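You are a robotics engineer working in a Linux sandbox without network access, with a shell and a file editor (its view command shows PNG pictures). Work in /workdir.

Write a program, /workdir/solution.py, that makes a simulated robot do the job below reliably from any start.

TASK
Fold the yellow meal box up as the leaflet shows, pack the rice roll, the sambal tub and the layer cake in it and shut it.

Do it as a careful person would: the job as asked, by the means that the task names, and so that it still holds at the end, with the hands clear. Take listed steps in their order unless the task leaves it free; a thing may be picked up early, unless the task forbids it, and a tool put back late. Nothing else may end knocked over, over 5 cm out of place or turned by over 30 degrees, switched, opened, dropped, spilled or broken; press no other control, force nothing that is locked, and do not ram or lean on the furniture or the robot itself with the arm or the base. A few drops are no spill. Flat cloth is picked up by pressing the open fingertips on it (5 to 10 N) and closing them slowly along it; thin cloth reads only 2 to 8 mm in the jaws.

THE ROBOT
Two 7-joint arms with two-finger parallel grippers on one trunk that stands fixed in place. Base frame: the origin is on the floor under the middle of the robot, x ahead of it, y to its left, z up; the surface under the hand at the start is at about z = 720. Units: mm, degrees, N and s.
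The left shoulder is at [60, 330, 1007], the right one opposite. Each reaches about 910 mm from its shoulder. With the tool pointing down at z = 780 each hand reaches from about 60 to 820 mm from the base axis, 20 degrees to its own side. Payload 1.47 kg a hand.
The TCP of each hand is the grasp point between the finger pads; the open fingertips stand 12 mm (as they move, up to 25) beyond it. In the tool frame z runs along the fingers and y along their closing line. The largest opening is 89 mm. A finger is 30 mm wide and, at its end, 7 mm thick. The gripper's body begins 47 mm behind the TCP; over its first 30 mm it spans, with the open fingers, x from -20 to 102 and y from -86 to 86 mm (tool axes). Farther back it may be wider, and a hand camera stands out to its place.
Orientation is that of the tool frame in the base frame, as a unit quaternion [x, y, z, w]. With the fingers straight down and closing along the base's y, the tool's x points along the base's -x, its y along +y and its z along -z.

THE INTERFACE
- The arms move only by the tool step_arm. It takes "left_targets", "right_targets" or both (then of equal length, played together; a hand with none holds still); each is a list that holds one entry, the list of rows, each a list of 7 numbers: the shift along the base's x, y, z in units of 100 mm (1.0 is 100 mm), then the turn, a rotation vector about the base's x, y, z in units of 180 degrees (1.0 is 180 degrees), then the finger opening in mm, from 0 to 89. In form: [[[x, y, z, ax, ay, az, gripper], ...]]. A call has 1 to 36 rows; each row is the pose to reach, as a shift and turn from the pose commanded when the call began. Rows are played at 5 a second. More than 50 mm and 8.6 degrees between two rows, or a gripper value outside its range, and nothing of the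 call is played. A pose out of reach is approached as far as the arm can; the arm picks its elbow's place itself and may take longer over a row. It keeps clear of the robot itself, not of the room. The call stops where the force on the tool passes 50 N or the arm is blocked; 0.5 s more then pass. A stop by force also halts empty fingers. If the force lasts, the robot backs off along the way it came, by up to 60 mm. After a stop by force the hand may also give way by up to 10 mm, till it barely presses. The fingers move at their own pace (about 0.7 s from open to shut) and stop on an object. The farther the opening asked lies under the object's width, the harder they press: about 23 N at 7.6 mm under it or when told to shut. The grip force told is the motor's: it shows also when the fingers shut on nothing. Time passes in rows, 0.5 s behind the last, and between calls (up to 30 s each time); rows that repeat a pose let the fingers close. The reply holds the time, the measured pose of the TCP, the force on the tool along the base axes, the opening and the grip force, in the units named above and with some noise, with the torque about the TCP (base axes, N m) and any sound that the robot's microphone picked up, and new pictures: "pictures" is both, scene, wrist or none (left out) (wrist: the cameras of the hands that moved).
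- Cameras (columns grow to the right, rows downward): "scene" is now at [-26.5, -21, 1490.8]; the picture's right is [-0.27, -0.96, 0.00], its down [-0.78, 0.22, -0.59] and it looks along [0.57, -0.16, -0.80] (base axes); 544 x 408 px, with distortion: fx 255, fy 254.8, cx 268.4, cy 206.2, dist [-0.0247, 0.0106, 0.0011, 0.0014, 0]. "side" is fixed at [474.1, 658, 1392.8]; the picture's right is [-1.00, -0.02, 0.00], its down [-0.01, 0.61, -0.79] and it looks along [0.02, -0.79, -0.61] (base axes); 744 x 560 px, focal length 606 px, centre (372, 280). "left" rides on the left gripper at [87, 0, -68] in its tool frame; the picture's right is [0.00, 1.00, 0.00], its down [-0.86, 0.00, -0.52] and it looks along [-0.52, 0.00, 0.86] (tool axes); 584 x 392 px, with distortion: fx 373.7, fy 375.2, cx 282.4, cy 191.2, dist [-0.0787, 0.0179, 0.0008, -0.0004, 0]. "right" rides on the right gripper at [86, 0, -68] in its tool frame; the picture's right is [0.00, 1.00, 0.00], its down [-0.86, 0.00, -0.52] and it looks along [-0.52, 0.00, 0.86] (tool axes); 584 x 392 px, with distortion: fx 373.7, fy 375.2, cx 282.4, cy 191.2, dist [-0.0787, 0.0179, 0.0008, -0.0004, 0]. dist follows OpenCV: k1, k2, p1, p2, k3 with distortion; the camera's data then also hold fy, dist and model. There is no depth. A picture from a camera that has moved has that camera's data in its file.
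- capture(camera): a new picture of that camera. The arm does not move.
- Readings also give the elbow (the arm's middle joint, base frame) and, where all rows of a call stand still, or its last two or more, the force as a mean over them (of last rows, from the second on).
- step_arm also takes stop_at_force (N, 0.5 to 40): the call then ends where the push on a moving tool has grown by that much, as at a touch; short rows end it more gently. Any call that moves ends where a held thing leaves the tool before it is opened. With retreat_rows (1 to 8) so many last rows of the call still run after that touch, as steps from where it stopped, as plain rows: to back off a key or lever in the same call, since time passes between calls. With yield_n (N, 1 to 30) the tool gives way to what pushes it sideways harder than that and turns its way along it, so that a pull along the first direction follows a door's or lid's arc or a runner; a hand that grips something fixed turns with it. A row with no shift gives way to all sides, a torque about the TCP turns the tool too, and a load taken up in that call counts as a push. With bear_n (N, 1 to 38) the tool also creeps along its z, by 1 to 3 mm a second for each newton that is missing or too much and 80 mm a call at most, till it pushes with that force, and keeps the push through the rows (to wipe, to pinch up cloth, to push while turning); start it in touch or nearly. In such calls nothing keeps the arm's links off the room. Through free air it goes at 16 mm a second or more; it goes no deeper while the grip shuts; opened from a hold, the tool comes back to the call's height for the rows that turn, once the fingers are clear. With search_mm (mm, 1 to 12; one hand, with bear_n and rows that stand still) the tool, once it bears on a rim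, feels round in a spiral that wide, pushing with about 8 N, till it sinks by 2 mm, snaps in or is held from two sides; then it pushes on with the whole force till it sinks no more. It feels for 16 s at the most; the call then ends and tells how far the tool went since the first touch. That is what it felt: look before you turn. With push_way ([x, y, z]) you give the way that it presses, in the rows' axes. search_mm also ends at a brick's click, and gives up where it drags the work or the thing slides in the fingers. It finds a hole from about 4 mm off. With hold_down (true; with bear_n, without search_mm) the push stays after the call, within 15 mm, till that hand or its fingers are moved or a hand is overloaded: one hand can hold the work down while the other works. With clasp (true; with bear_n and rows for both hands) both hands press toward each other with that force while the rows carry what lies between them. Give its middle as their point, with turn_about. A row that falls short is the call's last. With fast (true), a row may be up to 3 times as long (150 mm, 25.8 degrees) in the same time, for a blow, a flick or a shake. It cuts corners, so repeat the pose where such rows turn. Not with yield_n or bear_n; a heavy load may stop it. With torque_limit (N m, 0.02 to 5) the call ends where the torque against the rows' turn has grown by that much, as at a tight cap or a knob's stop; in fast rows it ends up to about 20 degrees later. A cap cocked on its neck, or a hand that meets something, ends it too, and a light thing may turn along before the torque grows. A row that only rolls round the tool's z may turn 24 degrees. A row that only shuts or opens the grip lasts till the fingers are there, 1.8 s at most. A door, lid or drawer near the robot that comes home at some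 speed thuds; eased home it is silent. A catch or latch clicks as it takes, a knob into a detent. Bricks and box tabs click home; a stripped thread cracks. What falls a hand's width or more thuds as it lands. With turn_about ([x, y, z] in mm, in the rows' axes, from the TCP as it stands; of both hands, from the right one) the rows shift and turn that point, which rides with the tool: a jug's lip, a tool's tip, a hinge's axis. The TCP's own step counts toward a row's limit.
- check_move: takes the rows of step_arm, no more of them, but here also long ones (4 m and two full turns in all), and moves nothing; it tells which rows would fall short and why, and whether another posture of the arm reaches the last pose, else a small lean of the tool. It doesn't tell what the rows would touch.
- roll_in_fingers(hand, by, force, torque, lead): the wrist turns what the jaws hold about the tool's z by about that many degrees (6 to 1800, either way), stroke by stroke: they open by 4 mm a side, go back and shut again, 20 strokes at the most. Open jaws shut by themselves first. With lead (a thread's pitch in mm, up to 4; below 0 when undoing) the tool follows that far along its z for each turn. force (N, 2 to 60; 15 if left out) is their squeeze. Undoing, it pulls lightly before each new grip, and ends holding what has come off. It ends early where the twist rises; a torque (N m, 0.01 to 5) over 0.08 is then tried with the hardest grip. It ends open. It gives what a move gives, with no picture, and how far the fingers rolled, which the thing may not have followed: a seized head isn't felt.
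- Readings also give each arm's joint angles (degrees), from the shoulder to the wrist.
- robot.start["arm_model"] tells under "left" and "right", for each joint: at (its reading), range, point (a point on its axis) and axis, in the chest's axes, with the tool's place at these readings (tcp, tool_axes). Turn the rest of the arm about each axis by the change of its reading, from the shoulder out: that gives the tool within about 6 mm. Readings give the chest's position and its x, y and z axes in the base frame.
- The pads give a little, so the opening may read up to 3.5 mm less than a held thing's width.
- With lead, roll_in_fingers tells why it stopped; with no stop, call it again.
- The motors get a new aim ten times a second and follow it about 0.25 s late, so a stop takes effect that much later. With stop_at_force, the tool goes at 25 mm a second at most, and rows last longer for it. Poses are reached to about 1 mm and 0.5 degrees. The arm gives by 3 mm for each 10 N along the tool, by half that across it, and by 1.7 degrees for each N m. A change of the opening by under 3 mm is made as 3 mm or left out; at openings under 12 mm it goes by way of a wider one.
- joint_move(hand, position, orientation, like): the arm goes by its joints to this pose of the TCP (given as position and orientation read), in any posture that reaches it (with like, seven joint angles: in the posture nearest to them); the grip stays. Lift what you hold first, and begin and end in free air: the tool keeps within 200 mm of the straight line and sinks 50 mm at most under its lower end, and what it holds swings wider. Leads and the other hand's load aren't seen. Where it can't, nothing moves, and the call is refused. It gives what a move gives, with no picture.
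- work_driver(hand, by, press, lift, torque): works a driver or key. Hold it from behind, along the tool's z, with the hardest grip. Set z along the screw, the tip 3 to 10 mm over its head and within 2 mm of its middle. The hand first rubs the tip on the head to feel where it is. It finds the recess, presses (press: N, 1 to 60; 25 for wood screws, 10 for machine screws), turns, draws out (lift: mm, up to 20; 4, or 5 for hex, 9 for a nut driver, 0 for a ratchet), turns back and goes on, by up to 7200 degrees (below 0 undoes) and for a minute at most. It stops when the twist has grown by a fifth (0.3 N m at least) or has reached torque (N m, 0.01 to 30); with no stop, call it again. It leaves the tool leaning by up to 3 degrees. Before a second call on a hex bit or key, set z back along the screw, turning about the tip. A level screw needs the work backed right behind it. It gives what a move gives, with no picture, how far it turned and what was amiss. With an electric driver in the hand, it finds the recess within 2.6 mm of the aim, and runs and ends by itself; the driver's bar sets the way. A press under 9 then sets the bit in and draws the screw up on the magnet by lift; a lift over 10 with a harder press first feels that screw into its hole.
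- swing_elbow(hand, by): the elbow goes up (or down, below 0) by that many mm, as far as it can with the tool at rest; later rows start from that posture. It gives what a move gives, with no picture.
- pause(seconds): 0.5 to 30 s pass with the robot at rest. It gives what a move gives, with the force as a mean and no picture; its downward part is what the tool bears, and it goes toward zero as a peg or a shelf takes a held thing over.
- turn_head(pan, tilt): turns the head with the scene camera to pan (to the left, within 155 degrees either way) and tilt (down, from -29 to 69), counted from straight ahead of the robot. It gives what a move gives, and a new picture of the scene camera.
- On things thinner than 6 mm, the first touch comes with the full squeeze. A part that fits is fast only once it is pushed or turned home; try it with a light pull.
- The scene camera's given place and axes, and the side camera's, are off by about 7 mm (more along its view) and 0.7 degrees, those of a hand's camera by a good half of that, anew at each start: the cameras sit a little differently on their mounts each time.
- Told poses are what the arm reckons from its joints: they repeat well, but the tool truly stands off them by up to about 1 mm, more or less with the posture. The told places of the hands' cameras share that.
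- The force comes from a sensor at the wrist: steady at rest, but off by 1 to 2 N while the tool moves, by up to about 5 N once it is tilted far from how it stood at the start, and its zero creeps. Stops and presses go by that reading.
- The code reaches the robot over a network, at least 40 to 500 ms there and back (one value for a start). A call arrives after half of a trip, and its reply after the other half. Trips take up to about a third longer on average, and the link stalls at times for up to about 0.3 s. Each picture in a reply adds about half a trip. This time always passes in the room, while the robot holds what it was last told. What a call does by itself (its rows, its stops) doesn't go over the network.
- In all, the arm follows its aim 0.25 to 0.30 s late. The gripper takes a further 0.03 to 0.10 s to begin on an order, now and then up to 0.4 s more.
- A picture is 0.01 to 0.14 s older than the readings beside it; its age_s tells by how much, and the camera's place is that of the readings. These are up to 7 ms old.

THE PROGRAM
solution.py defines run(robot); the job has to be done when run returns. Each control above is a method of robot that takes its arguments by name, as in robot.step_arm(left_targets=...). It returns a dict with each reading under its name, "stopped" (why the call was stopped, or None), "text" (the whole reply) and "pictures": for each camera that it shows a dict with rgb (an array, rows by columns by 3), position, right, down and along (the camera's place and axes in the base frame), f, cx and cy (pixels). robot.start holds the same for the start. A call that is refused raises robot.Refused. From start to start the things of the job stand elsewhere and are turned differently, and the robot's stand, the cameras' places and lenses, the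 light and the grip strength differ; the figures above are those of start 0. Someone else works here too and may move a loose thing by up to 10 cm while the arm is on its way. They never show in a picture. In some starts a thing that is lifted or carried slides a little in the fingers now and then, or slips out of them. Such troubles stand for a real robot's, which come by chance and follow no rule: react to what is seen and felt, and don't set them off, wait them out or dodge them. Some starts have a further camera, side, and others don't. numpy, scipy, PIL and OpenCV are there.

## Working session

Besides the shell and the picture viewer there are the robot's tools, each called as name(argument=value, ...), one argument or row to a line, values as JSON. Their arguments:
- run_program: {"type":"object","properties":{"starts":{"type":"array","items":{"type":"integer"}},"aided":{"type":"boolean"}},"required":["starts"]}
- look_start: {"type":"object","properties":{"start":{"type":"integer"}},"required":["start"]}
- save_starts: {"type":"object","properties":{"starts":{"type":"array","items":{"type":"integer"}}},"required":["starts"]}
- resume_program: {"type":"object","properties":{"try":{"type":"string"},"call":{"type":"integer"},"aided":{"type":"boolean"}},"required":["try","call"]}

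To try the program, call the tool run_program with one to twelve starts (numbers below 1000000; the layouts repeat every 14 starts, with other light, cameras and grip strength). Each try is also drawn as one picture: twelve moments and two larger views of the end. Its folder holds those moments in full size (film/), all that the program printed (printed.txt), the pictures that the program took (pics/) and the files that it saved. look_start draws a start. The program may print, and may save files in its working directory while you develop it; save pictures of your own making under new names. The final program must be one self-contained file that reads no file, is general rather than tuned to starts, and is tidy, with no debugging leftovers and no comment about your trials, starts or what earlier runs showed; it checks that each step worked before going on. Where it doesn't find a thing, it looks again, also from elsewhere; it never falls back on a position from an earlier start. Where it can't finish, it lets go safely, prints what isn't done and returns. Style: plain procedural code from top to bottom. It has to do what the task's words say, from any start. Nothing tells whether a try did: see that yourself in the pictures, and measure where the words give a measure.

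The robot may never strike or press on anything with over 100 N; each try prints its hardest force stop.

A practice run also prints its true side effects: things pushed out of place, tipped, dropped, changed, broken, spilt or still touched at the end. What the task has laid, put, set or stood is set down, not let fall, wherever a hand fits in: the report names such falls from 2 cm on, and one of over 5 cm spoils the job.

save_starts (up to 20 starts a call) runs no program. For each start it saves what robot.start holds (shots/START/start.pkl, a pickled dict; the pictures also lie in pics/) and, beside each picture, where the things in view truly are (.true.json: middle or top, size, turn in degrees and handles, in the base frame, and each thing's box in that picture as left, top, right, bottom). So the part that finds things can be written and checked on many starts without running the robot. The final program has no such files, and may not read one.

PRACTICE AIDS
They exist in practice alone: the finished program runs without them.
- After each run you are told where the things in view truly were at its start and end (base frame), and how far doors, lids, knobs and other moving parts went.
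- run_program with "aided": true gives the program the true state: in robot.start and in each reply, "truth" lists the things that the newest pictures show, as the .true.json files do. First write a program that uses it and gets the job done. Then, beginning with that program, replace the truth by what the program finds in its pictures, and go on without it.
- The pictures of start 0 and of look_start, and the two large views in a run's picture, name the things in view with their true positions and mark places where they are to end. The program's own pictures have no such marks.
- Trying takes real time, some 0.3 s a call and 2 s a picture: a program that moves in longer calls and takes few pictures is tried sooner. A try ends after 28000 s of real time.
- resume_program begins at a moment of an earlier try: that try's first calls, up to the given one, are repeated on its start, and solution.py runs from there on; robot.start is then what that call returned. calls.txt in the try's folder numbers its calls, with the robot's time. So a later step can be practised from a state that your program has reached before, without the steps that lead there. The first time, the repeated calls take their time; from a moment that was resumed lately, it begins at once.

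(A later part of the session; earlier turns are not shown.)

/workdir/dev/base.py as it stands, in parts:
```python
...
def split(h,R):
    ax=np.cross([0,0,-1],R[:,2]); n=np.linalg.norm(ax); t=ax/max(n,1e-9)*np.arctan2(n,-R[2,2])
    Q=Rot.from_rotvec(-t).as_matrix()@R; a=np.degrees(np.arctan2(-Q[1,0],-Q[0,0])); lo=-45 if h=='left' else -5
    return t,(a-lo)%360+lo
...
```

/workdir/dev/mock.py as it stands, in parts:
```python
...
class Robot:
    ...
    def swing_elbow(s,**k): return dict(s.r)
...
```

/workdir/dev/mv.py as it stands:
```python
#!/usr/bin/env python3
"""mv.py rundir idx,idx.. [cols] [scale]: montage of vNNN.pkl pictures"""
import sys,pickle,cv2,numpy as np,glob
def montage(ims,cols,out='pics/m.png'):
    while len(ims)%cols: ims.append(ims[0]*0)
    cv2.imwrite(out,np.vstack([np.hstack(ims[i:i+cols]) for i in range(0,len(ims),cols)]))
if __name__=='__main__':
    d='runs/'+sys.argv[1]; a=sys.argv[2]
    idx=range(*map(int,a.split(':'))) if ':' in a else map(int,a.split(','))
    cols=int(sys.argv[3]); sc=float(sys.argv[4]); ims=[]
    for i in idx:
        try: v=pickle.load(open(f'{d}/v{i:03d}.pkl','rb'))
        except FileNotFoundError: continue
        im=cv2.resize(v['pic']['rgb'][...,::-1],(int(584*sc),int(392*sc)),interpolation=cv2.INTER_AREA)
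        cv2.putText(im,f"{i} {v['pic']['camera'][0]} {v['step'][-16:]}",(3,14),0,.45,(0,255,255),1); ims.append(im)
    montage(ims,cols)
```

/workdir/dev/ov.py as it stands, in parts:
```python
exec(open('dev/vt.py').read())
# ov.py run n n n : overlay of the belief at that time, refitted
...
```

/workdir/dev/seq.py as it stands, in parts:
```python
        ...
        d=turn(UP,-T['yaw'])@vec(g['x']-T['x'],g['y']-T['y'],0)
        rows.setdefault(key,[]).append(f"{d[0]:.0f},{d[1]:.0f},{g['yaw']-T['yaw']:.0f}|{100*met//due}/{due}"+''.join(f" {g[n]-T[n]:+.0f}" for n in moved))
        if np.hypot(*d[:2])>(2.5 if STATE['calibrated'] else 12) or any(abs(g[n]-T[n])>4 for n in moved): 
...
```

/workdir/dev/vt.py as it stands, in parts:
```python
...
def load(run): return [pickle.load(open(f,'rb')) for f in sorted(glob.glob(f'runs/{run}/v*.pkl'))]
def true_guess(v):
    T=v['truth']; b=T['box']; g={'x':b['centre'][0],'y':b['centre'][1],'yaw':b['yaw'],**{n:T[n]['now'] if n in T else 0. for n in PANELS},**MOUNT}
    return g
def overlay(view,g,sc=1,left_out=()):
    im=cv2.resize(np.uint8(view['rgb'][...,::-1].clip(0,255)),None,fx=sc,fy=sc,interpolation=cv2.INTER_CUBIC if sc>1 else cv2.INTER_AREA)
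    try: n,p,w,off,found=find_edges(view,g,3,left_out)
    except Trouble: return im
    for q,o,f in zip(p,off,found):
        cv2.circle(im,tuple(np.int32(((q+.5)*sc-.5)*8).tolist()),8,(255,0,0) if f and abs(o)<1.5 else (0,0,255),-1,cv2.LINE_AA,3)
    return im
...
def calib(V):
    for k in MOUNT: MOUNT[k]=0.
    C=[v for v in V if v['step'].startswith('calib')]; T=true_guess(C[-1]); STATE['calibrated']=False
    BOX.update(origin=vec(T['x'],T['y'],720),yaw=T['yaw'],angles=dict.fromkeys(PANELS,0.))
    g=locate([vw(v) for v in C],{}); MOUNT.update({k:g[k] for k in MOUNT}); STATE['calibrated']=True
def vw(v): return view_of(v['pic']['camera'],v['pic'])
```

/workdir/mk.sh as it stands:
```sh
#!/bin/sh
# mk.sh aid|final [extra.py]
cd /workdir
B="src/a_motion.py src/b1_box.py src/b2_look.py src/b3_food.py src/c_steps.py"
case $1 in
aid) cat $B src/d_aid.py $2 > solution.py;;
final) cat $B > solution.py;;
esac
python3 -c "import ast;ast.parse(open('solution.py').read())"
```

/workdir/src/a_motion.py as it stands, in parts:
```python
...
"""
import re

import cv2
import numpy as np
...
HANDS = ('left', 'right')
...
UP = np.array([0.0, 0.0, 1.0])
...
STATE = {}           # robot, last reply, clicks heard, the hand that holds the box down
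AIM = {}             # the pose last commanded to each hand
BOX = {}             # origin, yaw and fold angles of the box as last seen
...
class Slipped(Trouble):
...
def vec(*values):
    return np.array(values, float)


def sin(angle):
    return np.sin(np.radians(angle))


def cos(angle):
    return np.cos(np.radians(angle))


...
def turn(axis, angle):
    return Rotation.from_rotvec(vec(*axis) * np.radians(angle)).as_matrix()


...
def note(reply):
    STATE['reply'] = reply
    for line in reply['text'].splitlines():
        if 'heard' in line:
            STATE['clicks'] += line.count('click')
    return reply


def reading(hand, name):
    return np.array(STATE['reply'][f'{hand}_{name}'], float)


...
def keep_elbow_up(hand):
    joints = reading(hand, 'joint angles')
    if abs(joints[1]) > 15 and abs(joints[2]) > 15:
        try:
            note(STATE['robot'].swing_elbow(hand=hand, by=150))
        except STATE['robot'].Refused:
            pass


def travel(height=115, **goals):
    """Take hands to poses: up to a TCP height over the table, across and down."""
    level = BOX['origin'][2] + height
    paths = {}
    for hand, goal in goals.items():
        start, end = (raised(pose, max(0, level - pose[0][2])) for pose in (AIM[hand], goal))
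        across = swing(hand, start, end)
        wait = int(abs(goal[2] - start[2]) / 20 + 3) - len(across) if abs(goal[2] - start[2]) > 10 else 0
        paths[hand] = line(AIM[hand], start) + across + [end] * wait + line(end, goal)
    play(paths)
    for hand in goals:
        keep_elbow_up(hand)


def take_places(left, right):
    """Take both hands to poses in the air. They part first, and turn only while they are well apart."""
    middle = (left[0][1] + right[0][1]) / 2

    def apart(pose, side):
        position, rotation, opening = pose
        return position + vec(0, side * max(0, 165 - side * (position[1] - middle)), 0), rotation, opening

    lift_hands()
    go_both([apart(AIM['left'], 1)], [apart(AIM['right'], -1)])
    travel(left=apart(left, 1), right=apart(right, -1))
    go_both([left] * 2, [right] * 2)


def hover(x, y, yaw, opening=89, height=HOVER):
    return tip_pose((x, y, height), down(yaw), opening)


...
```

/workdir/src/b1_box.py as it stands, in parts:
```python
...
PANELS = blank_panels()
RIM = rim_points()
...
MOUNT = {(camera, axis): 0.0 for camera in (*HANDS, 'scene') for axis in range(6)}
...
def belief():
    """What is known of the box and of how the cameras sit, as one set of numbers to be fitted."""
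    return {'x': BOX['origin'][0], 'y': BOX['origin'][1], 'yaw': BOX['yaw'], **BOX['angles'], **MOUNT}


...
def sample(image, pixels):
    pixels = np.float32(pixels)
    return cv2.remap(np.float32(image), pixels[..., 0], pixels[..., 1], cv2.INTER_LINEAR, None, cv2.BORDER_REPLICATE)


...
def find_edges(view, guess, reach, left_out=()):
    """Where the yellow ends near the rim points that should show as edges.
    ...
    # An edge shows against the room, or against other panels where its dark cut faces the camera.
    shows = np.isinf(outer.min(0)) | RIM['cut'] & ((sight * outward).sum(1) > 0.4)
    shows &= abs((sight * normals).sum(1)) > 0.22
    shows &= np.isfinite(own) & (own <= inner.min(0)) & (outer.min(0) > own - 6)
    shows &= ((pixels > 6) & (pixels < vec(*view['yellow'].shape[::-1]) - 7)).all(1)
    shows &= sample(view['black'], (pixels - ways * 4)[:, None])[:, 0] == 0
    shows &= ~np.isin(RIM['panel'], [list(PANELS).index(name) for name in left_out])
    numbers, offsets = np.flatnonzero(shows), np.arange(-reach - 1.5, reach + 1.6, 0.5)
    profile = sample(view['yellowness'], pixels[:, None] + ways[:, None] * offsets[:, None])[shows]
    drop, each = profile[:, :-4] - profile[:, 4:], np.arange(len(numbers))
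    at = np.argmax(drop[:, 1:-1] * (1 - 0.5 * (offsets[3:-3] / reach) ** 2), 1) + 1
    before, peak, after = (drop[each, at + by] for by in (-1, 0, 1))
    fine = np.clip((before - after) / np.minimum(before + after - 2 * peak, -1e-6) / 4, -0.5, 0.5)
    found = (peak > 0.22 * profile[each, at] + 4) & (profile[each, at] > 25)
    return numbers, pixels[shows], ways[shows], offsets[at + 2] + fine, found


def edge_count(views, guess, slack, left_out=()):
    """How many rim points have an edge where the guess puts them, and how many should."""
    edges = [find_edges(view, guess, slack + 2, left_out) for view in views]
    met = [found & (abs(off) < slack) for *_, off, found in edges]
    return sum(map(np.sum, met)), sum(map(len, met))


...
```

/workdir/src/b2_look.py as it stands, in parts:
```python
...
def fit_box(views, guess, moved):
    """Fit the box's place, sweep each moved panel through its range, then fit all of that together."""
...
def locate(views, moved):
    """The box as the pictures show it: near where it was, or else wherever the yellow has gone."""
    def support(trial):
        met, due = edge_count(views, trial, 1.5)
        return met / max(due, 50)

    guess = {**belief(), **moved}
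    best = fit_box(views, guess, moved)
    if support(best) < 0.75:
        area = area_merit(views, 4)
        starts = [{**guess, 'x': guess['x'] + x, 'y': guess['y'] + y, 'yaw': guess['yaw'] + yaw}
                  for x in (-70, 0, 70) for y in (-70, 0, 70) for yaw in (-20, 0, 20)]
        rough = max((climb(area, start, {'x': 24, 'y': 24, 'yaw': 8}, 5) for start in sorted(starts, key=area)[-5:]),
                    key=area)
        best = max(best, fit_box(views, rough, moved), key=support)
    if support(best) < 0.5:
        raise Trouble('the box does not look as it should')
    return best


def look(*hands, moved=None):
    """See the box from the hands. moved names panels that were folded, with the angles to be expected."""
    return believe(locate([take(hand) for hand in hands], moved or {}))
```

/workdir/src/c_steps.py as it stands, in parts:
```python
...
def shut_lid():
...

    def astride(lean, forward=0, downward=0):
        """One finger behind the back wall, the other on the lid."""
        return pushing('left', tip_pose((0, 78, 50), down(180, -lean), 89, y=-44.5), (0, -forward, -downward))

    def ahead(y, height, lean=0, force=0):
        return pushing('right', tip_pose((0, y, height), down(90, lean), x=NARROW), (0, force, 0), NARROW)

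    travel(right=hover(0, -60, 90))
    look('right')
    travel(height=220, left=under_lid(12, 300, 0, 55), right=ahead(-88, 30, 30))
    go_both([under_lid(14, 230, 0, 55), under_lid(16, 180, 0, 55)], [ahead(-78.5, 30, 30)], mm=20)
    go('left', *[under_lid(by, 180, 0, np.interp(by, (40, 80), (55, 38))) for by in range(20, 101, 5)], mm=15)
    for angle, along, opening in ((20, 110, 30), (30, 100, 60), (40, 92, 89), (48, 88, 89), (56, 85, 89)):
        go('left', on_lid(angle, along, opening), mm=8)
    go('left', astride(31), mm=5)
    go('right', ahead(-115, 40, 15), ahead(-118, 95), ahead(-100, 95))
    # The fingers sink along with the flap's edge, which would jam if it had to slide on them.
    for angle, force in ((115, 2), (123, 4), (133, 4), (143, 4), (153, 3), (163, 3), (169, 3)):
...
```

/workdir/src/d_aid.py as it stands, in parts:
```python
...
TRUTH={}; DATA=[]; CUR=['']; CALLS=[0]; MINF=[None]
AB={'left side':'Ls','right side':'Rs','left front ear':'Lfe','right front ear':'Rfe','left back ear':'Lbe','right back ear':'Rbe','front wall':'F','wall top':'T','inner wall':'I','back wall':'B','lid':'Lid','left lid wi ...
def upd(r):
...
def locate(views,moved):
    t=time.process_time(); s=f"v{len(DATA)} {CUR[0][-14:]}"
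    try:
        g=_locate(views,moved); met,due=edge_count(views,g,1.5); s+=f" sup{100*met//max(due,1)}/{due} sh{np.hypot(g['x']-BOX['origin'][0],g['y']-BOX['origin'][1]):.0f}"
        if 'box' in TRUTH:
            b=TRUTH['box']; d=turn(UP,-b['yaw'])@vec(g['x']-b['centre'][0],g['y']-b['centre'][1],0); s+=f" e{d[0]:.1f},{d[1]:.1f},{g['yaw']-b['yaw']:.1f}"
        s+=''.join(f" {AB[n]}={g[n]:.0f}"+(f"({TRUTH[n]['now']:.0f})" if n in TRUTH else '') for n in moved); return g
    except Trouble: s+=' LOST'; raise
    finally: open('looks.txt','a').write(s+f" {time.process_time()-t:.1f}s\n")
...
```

View /workdir/pics/m.png

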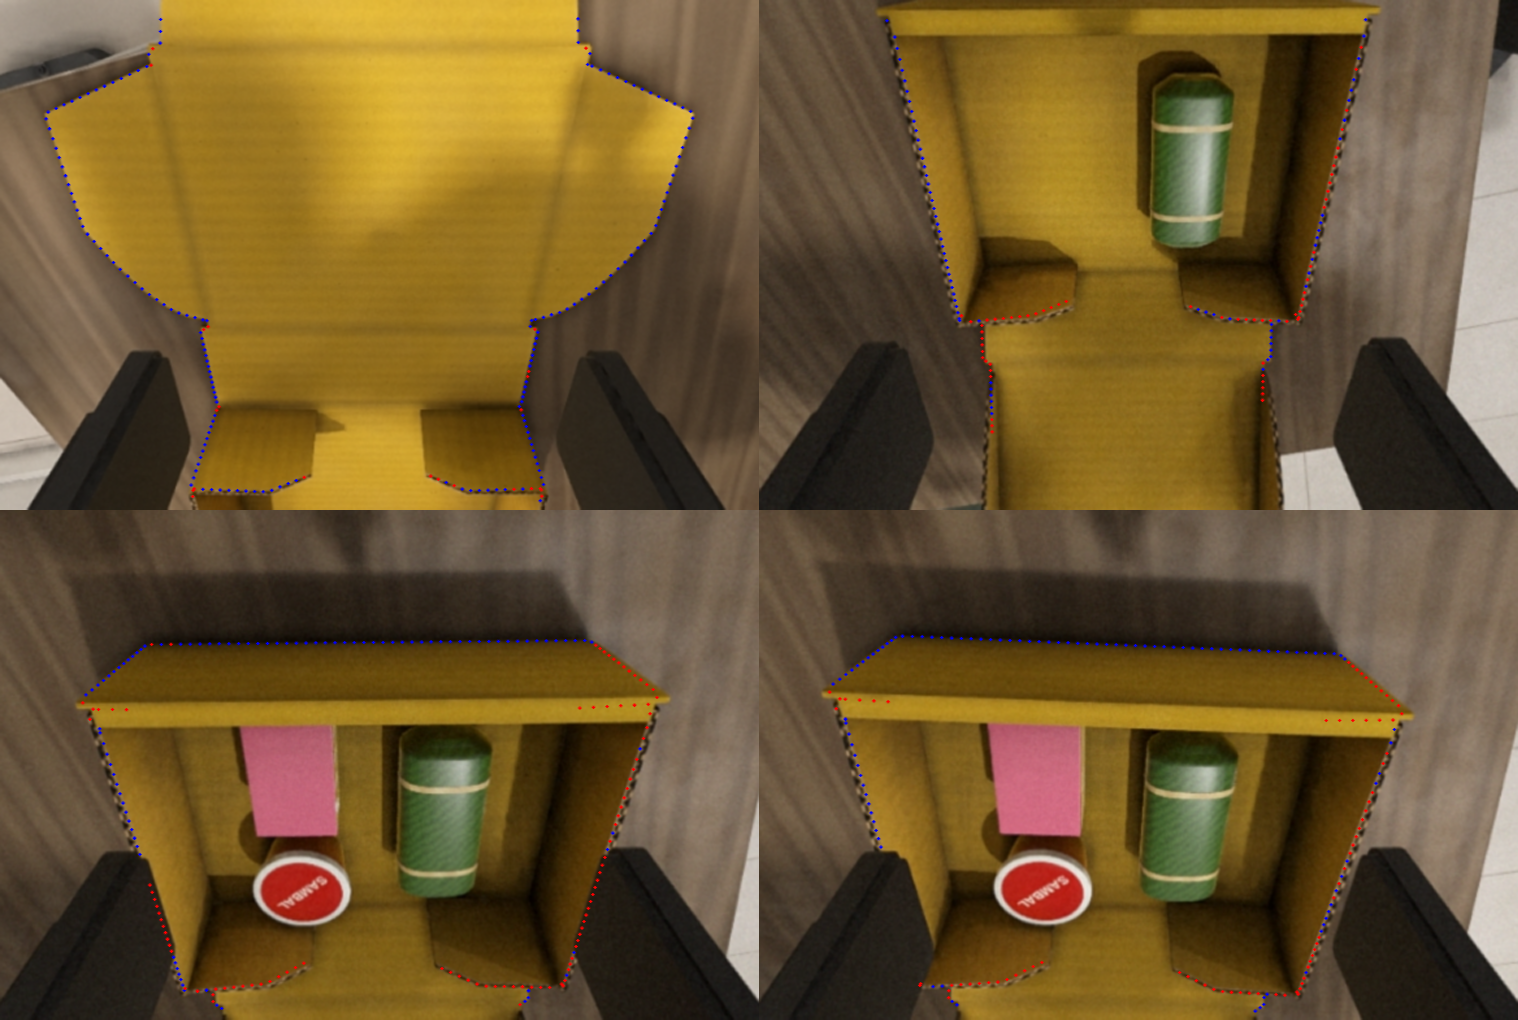

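```bash
cd /workdir; sed -i 's/met, due = edge_count(views, trial, 1.5)/met, due = edge_count(views, trial, 3)/; s/if support(best) < 0.75:/if support(best) < 0.85:/; s/if support(best) < 0.5:/if support(best) < 0.6:/' src/b2_look.py; sed -i 's/edge_count(views,g,1.5)/edge_count(views,g,3)/' src/d_aid.py
cat > dev/disp.py <<'E'
exec(open('dev/vt.py').read())
from multiprocessing import Pool
def one(a):
    r,n=a; v=pickle.load(open(f'runs/{r}/v{n:03d}.pkl','rb')); rng=np.random.default_rng(n)
    if v['pic']['camera']=='scene' or v['step'].startswith('calib') : return None
    T=true_guess(v)
    if v['step'].startswith('pack') and abs(v['tool'][0][1]-T['y'])>100: return None
    BOX.update(copy.deepcopy(v['box'])); MOUNT.update(v['mount']); STATE['calibrated']=not v['step'].startswith('lay'); view=vw(v)
    for k in PANELS:
        if abs(T[k]-BOX['angles'][k])>6 and k not in ('wall top','inner wall'): BOX['angles'][k]=T[k]
    out=f"{r[4:]} {n} {v['step'][-12:]}:"
    for d in (0,15,40,70,100):
        a=rng.uniform(0,360); BOX.update(origin=vec(T['x']+d*cos(a),T['y']+d*sin(a),v['box']['origin'][2]),yaw=T['yaw']+rng.normal(0,d/10))
        try:
            g=locate([view],{}); met,due=edge_count([view],g,3); e=np.hypot(g['x']-T['x'],g['y']-T['y'])
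            out+=f" {100*met//due}"+(f"!{e:.0f}" if e>3.5 else '')
        except Trouble: out+=' LOST'
    return out
import copy
jobs=[(r,int(f[-7:-4])) for r in sys.argv[1].split(',') for f in sorted(glob.glob(f'runs/{r}/v*.pkl'))]
with Pool(6) as p: print('\n'.join(filter(None,p.map(one,jobs))))
E
nproc; OMP_NUM_THREADS=1 python3 dev/disp.py 053_start12
```

```text
2
start12 2 ut the blank: 99!9 99!10 99!10 99!10 99!10
start12 3 ut the blank: 98 98 98 98 98
start12 4 ut the blank: 98!9 98!8 98!14 98!10 98!10
start12 5 ut the blank: 98 98 98 98 98
start12 6 ut the blank: 97!9 97!8 97!14 97!10 97!10
start12 7 ut the blank: 97 98 97 97 98
start12 14 he left side: 95 95 95 95 95
start12 15 he left side: 94 94 94 94 94
start12 16 he left side: 93 92 92 92 93
start12 17 e right side: 99 99 99 99 99
start12 18 e right side: 98 98 98 98 98
start12 19 e right side: 82 81 81 80 80
start12 20 e front ears: 97 96 97 97 97
start12 21 e front ears: 95 96 96 96 95
start12 22 e front ears: 96 96 96 96 96
start12 23 e front ears: 93 93 93 93 93
start12 24 he back ears: 91 91 91 91 91
start12 25 he back ears: 91 91 91 91 91
start12 26 he back ears: 92 92 92 91 92
start12 27 he back ears: 93 93 94 94 92
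start12 28 e front wall: 95 95 95 95 95
start12 29 e front wall: 92 92 92 92 92
start12 30 e front wall: 92 91 91 91 91
start12 31 e front wall: 82 82 82 82 82
start12 32 the box over: 93 93 93 93 93
start12 33 the box over: 89 89 89 89 89
start12 34 the box over: 72 72 72 72 72
start12 35 the box over: 91 91 91 91 91
start12 36 he left wing: 99 99 99 99 99
start12 37 he left wing: 89 89 89 89 89
start12 38 he left wing: 86 86 86 86 86
start12 39 e right wing: 96 96 96 96 96
start12 40 e right wing: 90 90 90 90 90
start12 41 e right wing: 87 87 87 87 87
start12 42 ase the flap: 96 95 96 95 95
start12 43 ase the flap: 91 91 91 91 91
start12 44 ase the flap: 85 85 85 85 85
start12 45 he back wall: 90 90 90 90 90
start12 46 he back wall: 96 95 96 96 95
start12 47 he back wall: 61 61 LOST LOST LOST
start12 50 he rice roll: 65 64 64 64 62
start12 53 e sambal tub: 63 63 63 63 62
start12 56 e layer cake: 65 66 66 66 66
start12 57 shut the lid: 64 64 63 64 63
start12 59 shut the lid: 66 64 64 64 64
start12 60 shut the lid: 67 65 66 66 65
```

```bash
cd /workdir; cat > dev/pp.py <<'E'
exec(open('dev/vt.py').read())
V=load(sys.argv[1]); ims=[]
for n in map(int,sys.argv[2:]):
    v=V[n-1]; BOX.update(v['box']); MOUNT.update(v['mount']); STATE['calibrated']=True; view=vw(v)
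    g=fit_box([view],belief(),{}); nn,p,w,off,found=find_edges(view,g,5); print('view',n)
    for i,name in enumerate(PANELS):
        m=RIM['panel'][nn]==i
        if m.any(): print('  ',name,m.sum(),'found',found[m].sum(),np.round(off[m&found][::2]).astype(int).tolist())
    ims.append(overlay(view,g,2.4))
montage(ims[:1],1)
E
python3 dev/pp.py 053_start12 57 50 60; python3 - <<'E'
import pickle
v=pickle.load(open('/workdir/runs/053_start12/v057.pkl','rb'))
for k,t in v['truth'].items():
    if 'side' in k or k in('box','front wall'): print(k,t)
E
```

```text
view 57
   front wall 74 found 73 [-1, 1, 1, 1, 1, 1, 1, 4, 4, 3, 3, 3, 2, 2, -1, 0, 0, 0, 0, 0, 0, -1, 0, 0, -1, 0, -1, 0, 0, 0, 0, 0, 0, 0, 0, -1, -1]
   wall top 4 found 3 [-3, 1]
   back wall 6 found 6 [-2, 0, 0]
   lid 2 found 2 [-1]
   left side 35 found 20 [1, 0, -2, -3, -3, -3, -3, -3, -2, 0]
   left front ear 6 found 0 []
   left back ear 14 found 2 [-2]
   right side 32 found 32 [1, 0, 0, 0, 0, 0, 0, -4, -4, -4, -4, -4, -3, 0, 0, 0]
   right front ear 3 found 0 []
   right back ear 14 found 3 [2, 2]
view 50
   wall top 2 found 2 [-2]
   back wall 14 found 14 [-2, -2, -2, 2, 0, 0, 0]
   lid 19 found 14 [-1, -4, -1, 0, 1, 2, 1]
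   left side 35 found 15 [1, 0, 0, 0, 0, -1, 1, 0]
   left back ear 15 found 5 [0, 0, 0]
   right side 35 found 35 [1, 1, 0, 1, 0, 0, 0, 0, 0, 0, 0, 0, 0, 0, 0, 0, 0, 1]
   right back ear 15 found 6 [4, 3, 1]
view 60
   front wall 6 found 6 [-4, -4, -5]
   wall top 27 found 27 [0, 0, 0, 0, 0, 0, 0, 0, 0, 0, 0, 0, 0, 0]
   back wall 6 found 6 [-4, -5, -5]
   lid 8 found 8 [4, 2, 2, 0]
   right side 98 found 67 [-2, -1, -1, -1, -1, 0, 0, -1, 0, -1, 0, -1, -1, -1, 0, -1, -1, 0, 0, 0, -1, -1, -2, -2, -1, -2, -2, -2, -2, -2, -2, -2, -2, -1]
   right front ear 1 found 0 []
box {'name': 'yellow meal box', 'centre': [522.0, -60.0, 721.0], 'size': [183.0, 153.0, 3.0], 'yaw': -14.0, 'tilt': 0, 'foot_top_z': [720.0, 723.0]}
inside {'name': 'yellow meal box inside', 'top': [523.0, -58.0, 723.0], 'size': [156.0, 116.0], 'yaw': -14.0}
left side {'name': 'yellow meal box left side', 'centre': [434.0, -38.0, 751.0], 'moves': 'turns', 'axis': [0.24, 0.97, 0.0], 'pivot': [433.0, -38.0, 721.0], 'now': 91.0, 'shut_open': [90.0, 0.0]}
right side {'name': 'yellow meal box right side', 'centre': [611.0, -82.0, 751.0], 'moves': 'turns', 'axis': [-0.24, -0.97, 0.0], 'pivot': [611.0, -82.0, 721.0], 'now': 91.3, 'shut_open': [90.0, 0.0]}
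front wall {'name': 'yellow meal box front wall', 'centre': [504.0, -134.0, 751.0], 'moves': 'turns', 'axis': [-0.97, 0.24, 0.0], 'pivot': [504.0, -134.0, 721.0], 'now': 89.5, 'shut_open': [90.0, 0.0]}
```

View /workdir/pics/m.png

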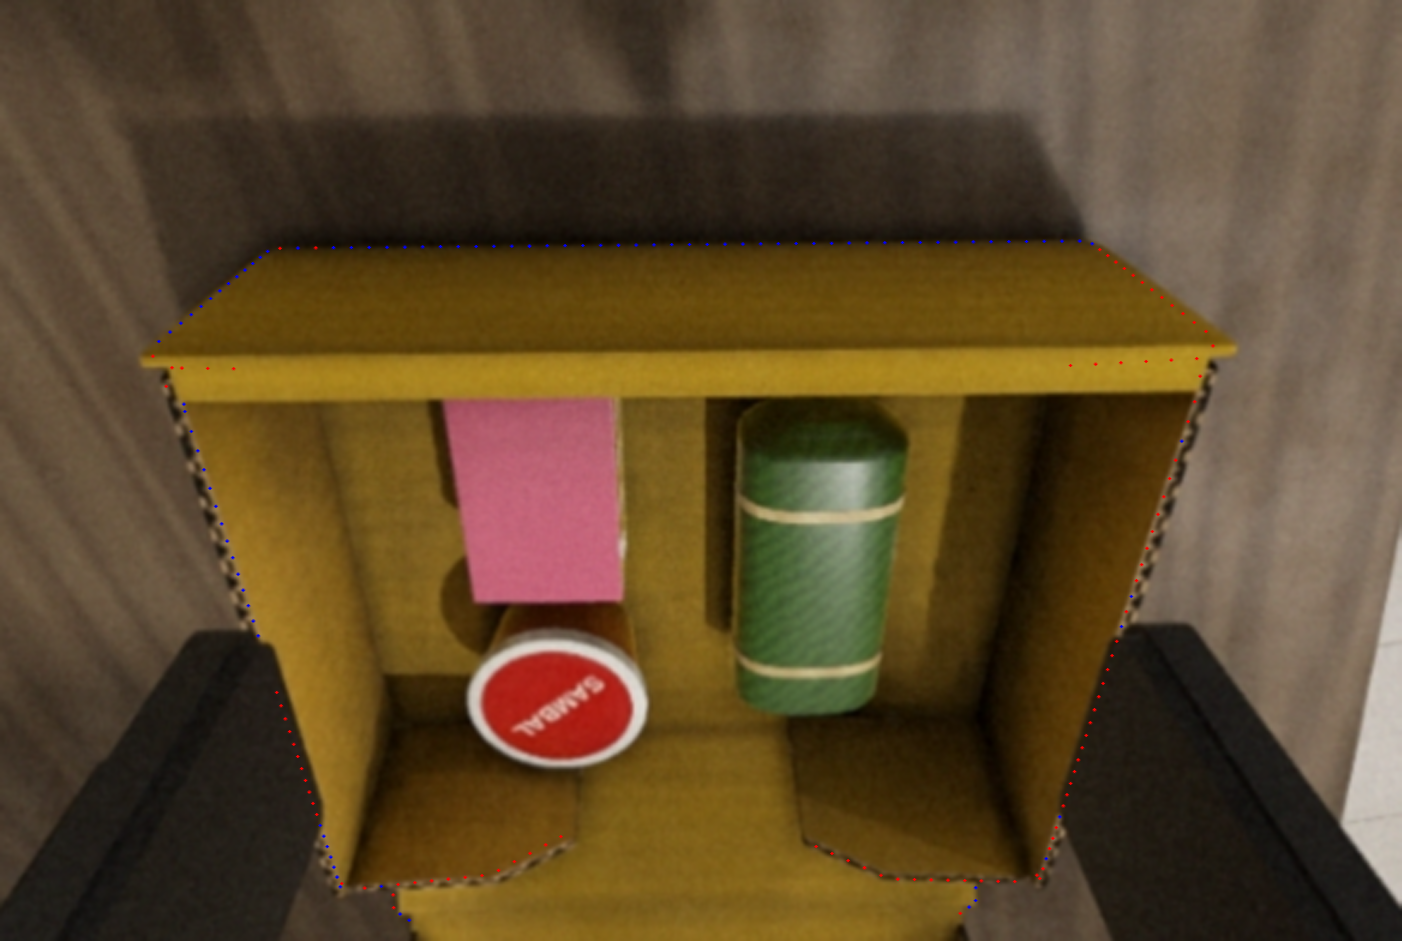

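```bash
cd /workdir; python3 - <<'E'
s=open('src/b1_box.py').read()
old=s[s.index("    profile = sample(view['yellowness']"):s.index("    drop, each =")]
new="""    profile, yellow = (sample(view[image], pixels[:, None] + ways[:, None] * offsets[:, None])[shows]
                       for image in ('yellowness', 'yellow'))
"""
s=s.replace(old,new)
s=s.replace("""    found = (peak > 0.22 * profile[each, at] + 4) & (profile[each, at] > 25)
""","""    found = (peak > 0.22 * profile[each, at] + 4) & (profile[each, at] > 25)
    found |= yellow[each, at - 1] - yellow[each, at + 5] > 0.5
""")
open('src/b1_box.py','w').write(s)
E
python3 dev/pp.py 053_start12 57 50; cat > dev/rep.py <<'E'
exec(open('dev/vt.py').read())
# replay every look with the belief of that time; list support and error
import copy
rows={}
for r in sys.argv[1].split(','):
  cnt={}
  for v in load(r):
    if v['pic']['camera']=='scene' or v['step'].startswith(('calib','lay')): continue
    T=true_guess(v)
    if v['step'].startswith('pack') and abs(v['tool'][0][1]-T['y'])>100: continue
    BOX.update(copy.deepcopy(v['box'])); MOUNT.update(v['mount']); STATE['calibrated']=True; view=vw(v)
    for k in PANELS:
        if abs(T[k]-BOX['angles'][k])>6 and k not in ('wall top','inner wall') and not (k=='lid' and T[k]<30): BOX['angles'][k]=T[k]
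    cnt[v['step']]=cnt.get(v['step'],0)+1; key=(v['step'][-12:],cnt[v['step']])
    g=fit_box([view],belief(),{}); met,due=edge_count([view],g,3); d=turn(UP,-T['yaw'])@vec(g['x']-T['x'],g['y']-T['y'],0)
    rows.setdefault(key,[]).append(f"{100*met//max(due,1)}|{d[0]:.0f},{d[1]:.0f}".replace('-0','0'))
for k,v in rows.items(): print(*k,'  '.join(v))
E
python3 dev/rep.py 053_start12,053_start2,053_start5,053_start9
```

```text
view 57
   front wall 74 found 74 [-1, 1, 1, 1, 1, 1, 1, 5, 4, 3, 3, 3, 2, 2, -1, 0, 0, 0, 0, 0, 0, -1, 0, 0, -1, 0, -1, 0, 0, 0, 0, 0, 0, 0, 0, -1, -1]
   wall top 4 found 3 [-3, 1]
   back wall 6 found 6 [-2, 0, 0]
   lid 2 found 2 [-1]
   left side 35 found 26 [1, -1, 2, -1, -2, -3, -3, -3, -3, -3, -2, 0, 0]
   left front ear 6 found 0 []
   left back ear 14 found 7 [-2, -3, -2, -2]
   right side 31 found 31 [1, 0, 0, 0, 0, 0, 0, -4, -4, -4, -4, -4, -1, 0, 1, 1]
   right front ear 3 found 0 []
   right back ear 14 found 13 [3, 2, 1, 0, -2, -1, 2]
view 50
   wall top 2 found 2 [-2]
   back wall 14 found 14 [-2, -2, -2, 1, -1, -1, 0]
   lid 19 found 18 [-1, -3, -1, 1, 1, 3, 4, 2, 0]
   left side 35 found 27 [1, 2, 0, 0, 0, 0, 0, 0, -1, 0, 0, -1, 1, 0]
   left back ear 15 found 13 [-1, 0, 0, -1, -1, -1, 0]
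   right side 36 found 35 [1, 0, 0, 0, 0, 0, 0, 0, 0, 0, 0, 0, 0, 0, 0, 0, 0, 1]
   right back ear 15 found 14 [4, 3, 2, 1, 1, 0, 0]
he left side 1 95|0,-1  80|1,0  90|1,-1  78|-1,-1
he left side 2 94|1,-1  86|1,0  90|1,-1  77|0,-1
he left side 3 92|0,-2  88|2,-1  91|0,-1  84|-1,-1
e right side 1 99|0,-1  99|0,0  98|-1,-1  98|0,-1
e right side 2 99|-1,-1  99|0,0  100|-1,-1  97|0,-1
e right side 3 97|0,-1  97|-1,-1  91|0,0  96|0,-1
e front ears 1 98|0,-1  95|-1,0  97|0,-2  97|1,0
e front ears 2 97|0,-1  93|-1,0  96|0,-1  97|1,0
e front ears 3 98|0,-1  93|0,0  95|-1,-2  96|1,0
e front ears 4 96|1,-1  95|0,0  95|0,-1  97|2,0
he back ears 1 92|1,-1  81|1,-2  97|1,-1  96|1,-1
he back ears 2 92|1,-1  90|1,-1  97|1,-1  96|1,-1
he back ears 3 92|1,-2  83|1,-1  96|1,-1  96|1,-1
he back ears 4 96|1,-2  91|1,-2  95|1,-2  95|0,-1
e front wall 1 96|0,0  98|1,0  99|0,-1  98|2,0
e front wall 2 93|0,-1  97|0,1  92|-1,-1  96|2,0
e front wall 3 93|1,-1  86|1,-1  95|2,-2  95|1,-1
e front wall 4 81|0,0  83|0,1  81|0,-1  71|2,2
the box over 1 97|0,-2  78|0,-1  99|-1,-2  93|-1,-1
the box over 2 91|0,-1  77|2,1  93|1,-1  88|1,-1
the box over 3 95|0,-2  80|0,-1  99|0,-2  92|0,-1
the box over 4 93|1,-1  80|1,1  89|0,-1  85|1,-1
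he left wing 1 99|1,-1  98|2,2  98|0,0  98|1,0
he left wing 2 89|0,-1  94|2,2  95|0,0  88|1,0
he left wing 3 86|1,-1  92|3,2  93|1,0  86|1,-1
e right wing 1 99|0,0  92|-1,1  98|0,0  98|0,-1
e right wing 2 90|0,-1  86|-2,1  93|-1,0  87|0,-1
e right wing 3 90|-1,0  94|0,1  99|-1,0  98|1,-1
ase the flap 1 99|-1,-1
ase the flap 2 93|-1,-1
ase the flap 3 91|0,0
he back wall 1 97|-1,-1
he back wall 2 99|-1,0
he back wall 3 95|-1,0
he rice roll 1 86|1,-1
e sambal tub 1 85|1,-1
e layer cake 1 88|1,-1
shut the lid 1 74|1,0
shut the lid 2 82|1,0
shut the lid 3 86|-1,-1
e right wing 4 83|-1,1  90|0,0  86|1,-1
e right wing 5 92|-1,2  99|-1,0  97|0,0
e right wing 6 82|-1,2  90|-1,0  86|0,-1
```

```bash
cd /workdir; python3 - <<'E'
s=open('src/b2_look.py').read()
s=s.replace("if support(best) < 0.6:","if support(best) < 0.5:")
open('src/b2_look.py','w').write(s)
s=open('src/a_motion.py').read()
s=s.replace('''def travel(height=115''','''def unwind(hand):
    """Turn back a shoulder that has wound itself half round, where it would soon meet its end stop."""
    joints, (position, rotation, _) = reading(hand, 'joint angles'), AIM[hand]
    if abs(joints[2]) > 90 and abs(joints[1]) > 10:
        like = vec((joints[0] + joints[2] + 180) % 360 - 180, -joints[1], 0, joints[3], 0, 60, joints[6])
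        with suppress(STATE['robot'].Refused):
            note(STATE['robot'].joint_move(hand=hand, position=position.tolist(), like=like.tolist(),
                                           orientation=Rotation.from_matrix(rotation).as_quat().tolist()))


def travel(height=115''')
s=s.replace('''        try:
            note(STATE['robot'].swing_elbow(hand=hand, by=150))
        except STATE['robot'].Refused:
            pass
''','''        with suppress(STATE['robot'].Refused):
            note(STATE['robot'].swing_elbow(hand=hand, by=150))
''')
s=s.replace("import re\n","import re\nfrom contextlib import suppress\n")
s=s.replace('''    travel(left=apart(left, 1), right=apart(right, -1))
''','''    travel(left=apart(left, 1), right=apart(right, -1))
    for hand in HANDS:
        unwind(hand)
''')
open('src/a_motion.py','w').write(s)
s=open('src/c_steps.py').read()
s=s.replace('''    travel(right=hover(0, -60, 90))
    look('right')
''','''    take_places(hover(0, 280, 180, 0, 230), hover(0, -60, 90, 89, 170))
    look('right')
''')
open('src/c_steps.py','w').write(s)
E
./mk.sh aid; python3 dev/mock.py | tail -5
```

```text
The box is folded, packed and shut.
calls 294 time 692.699999999999
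```

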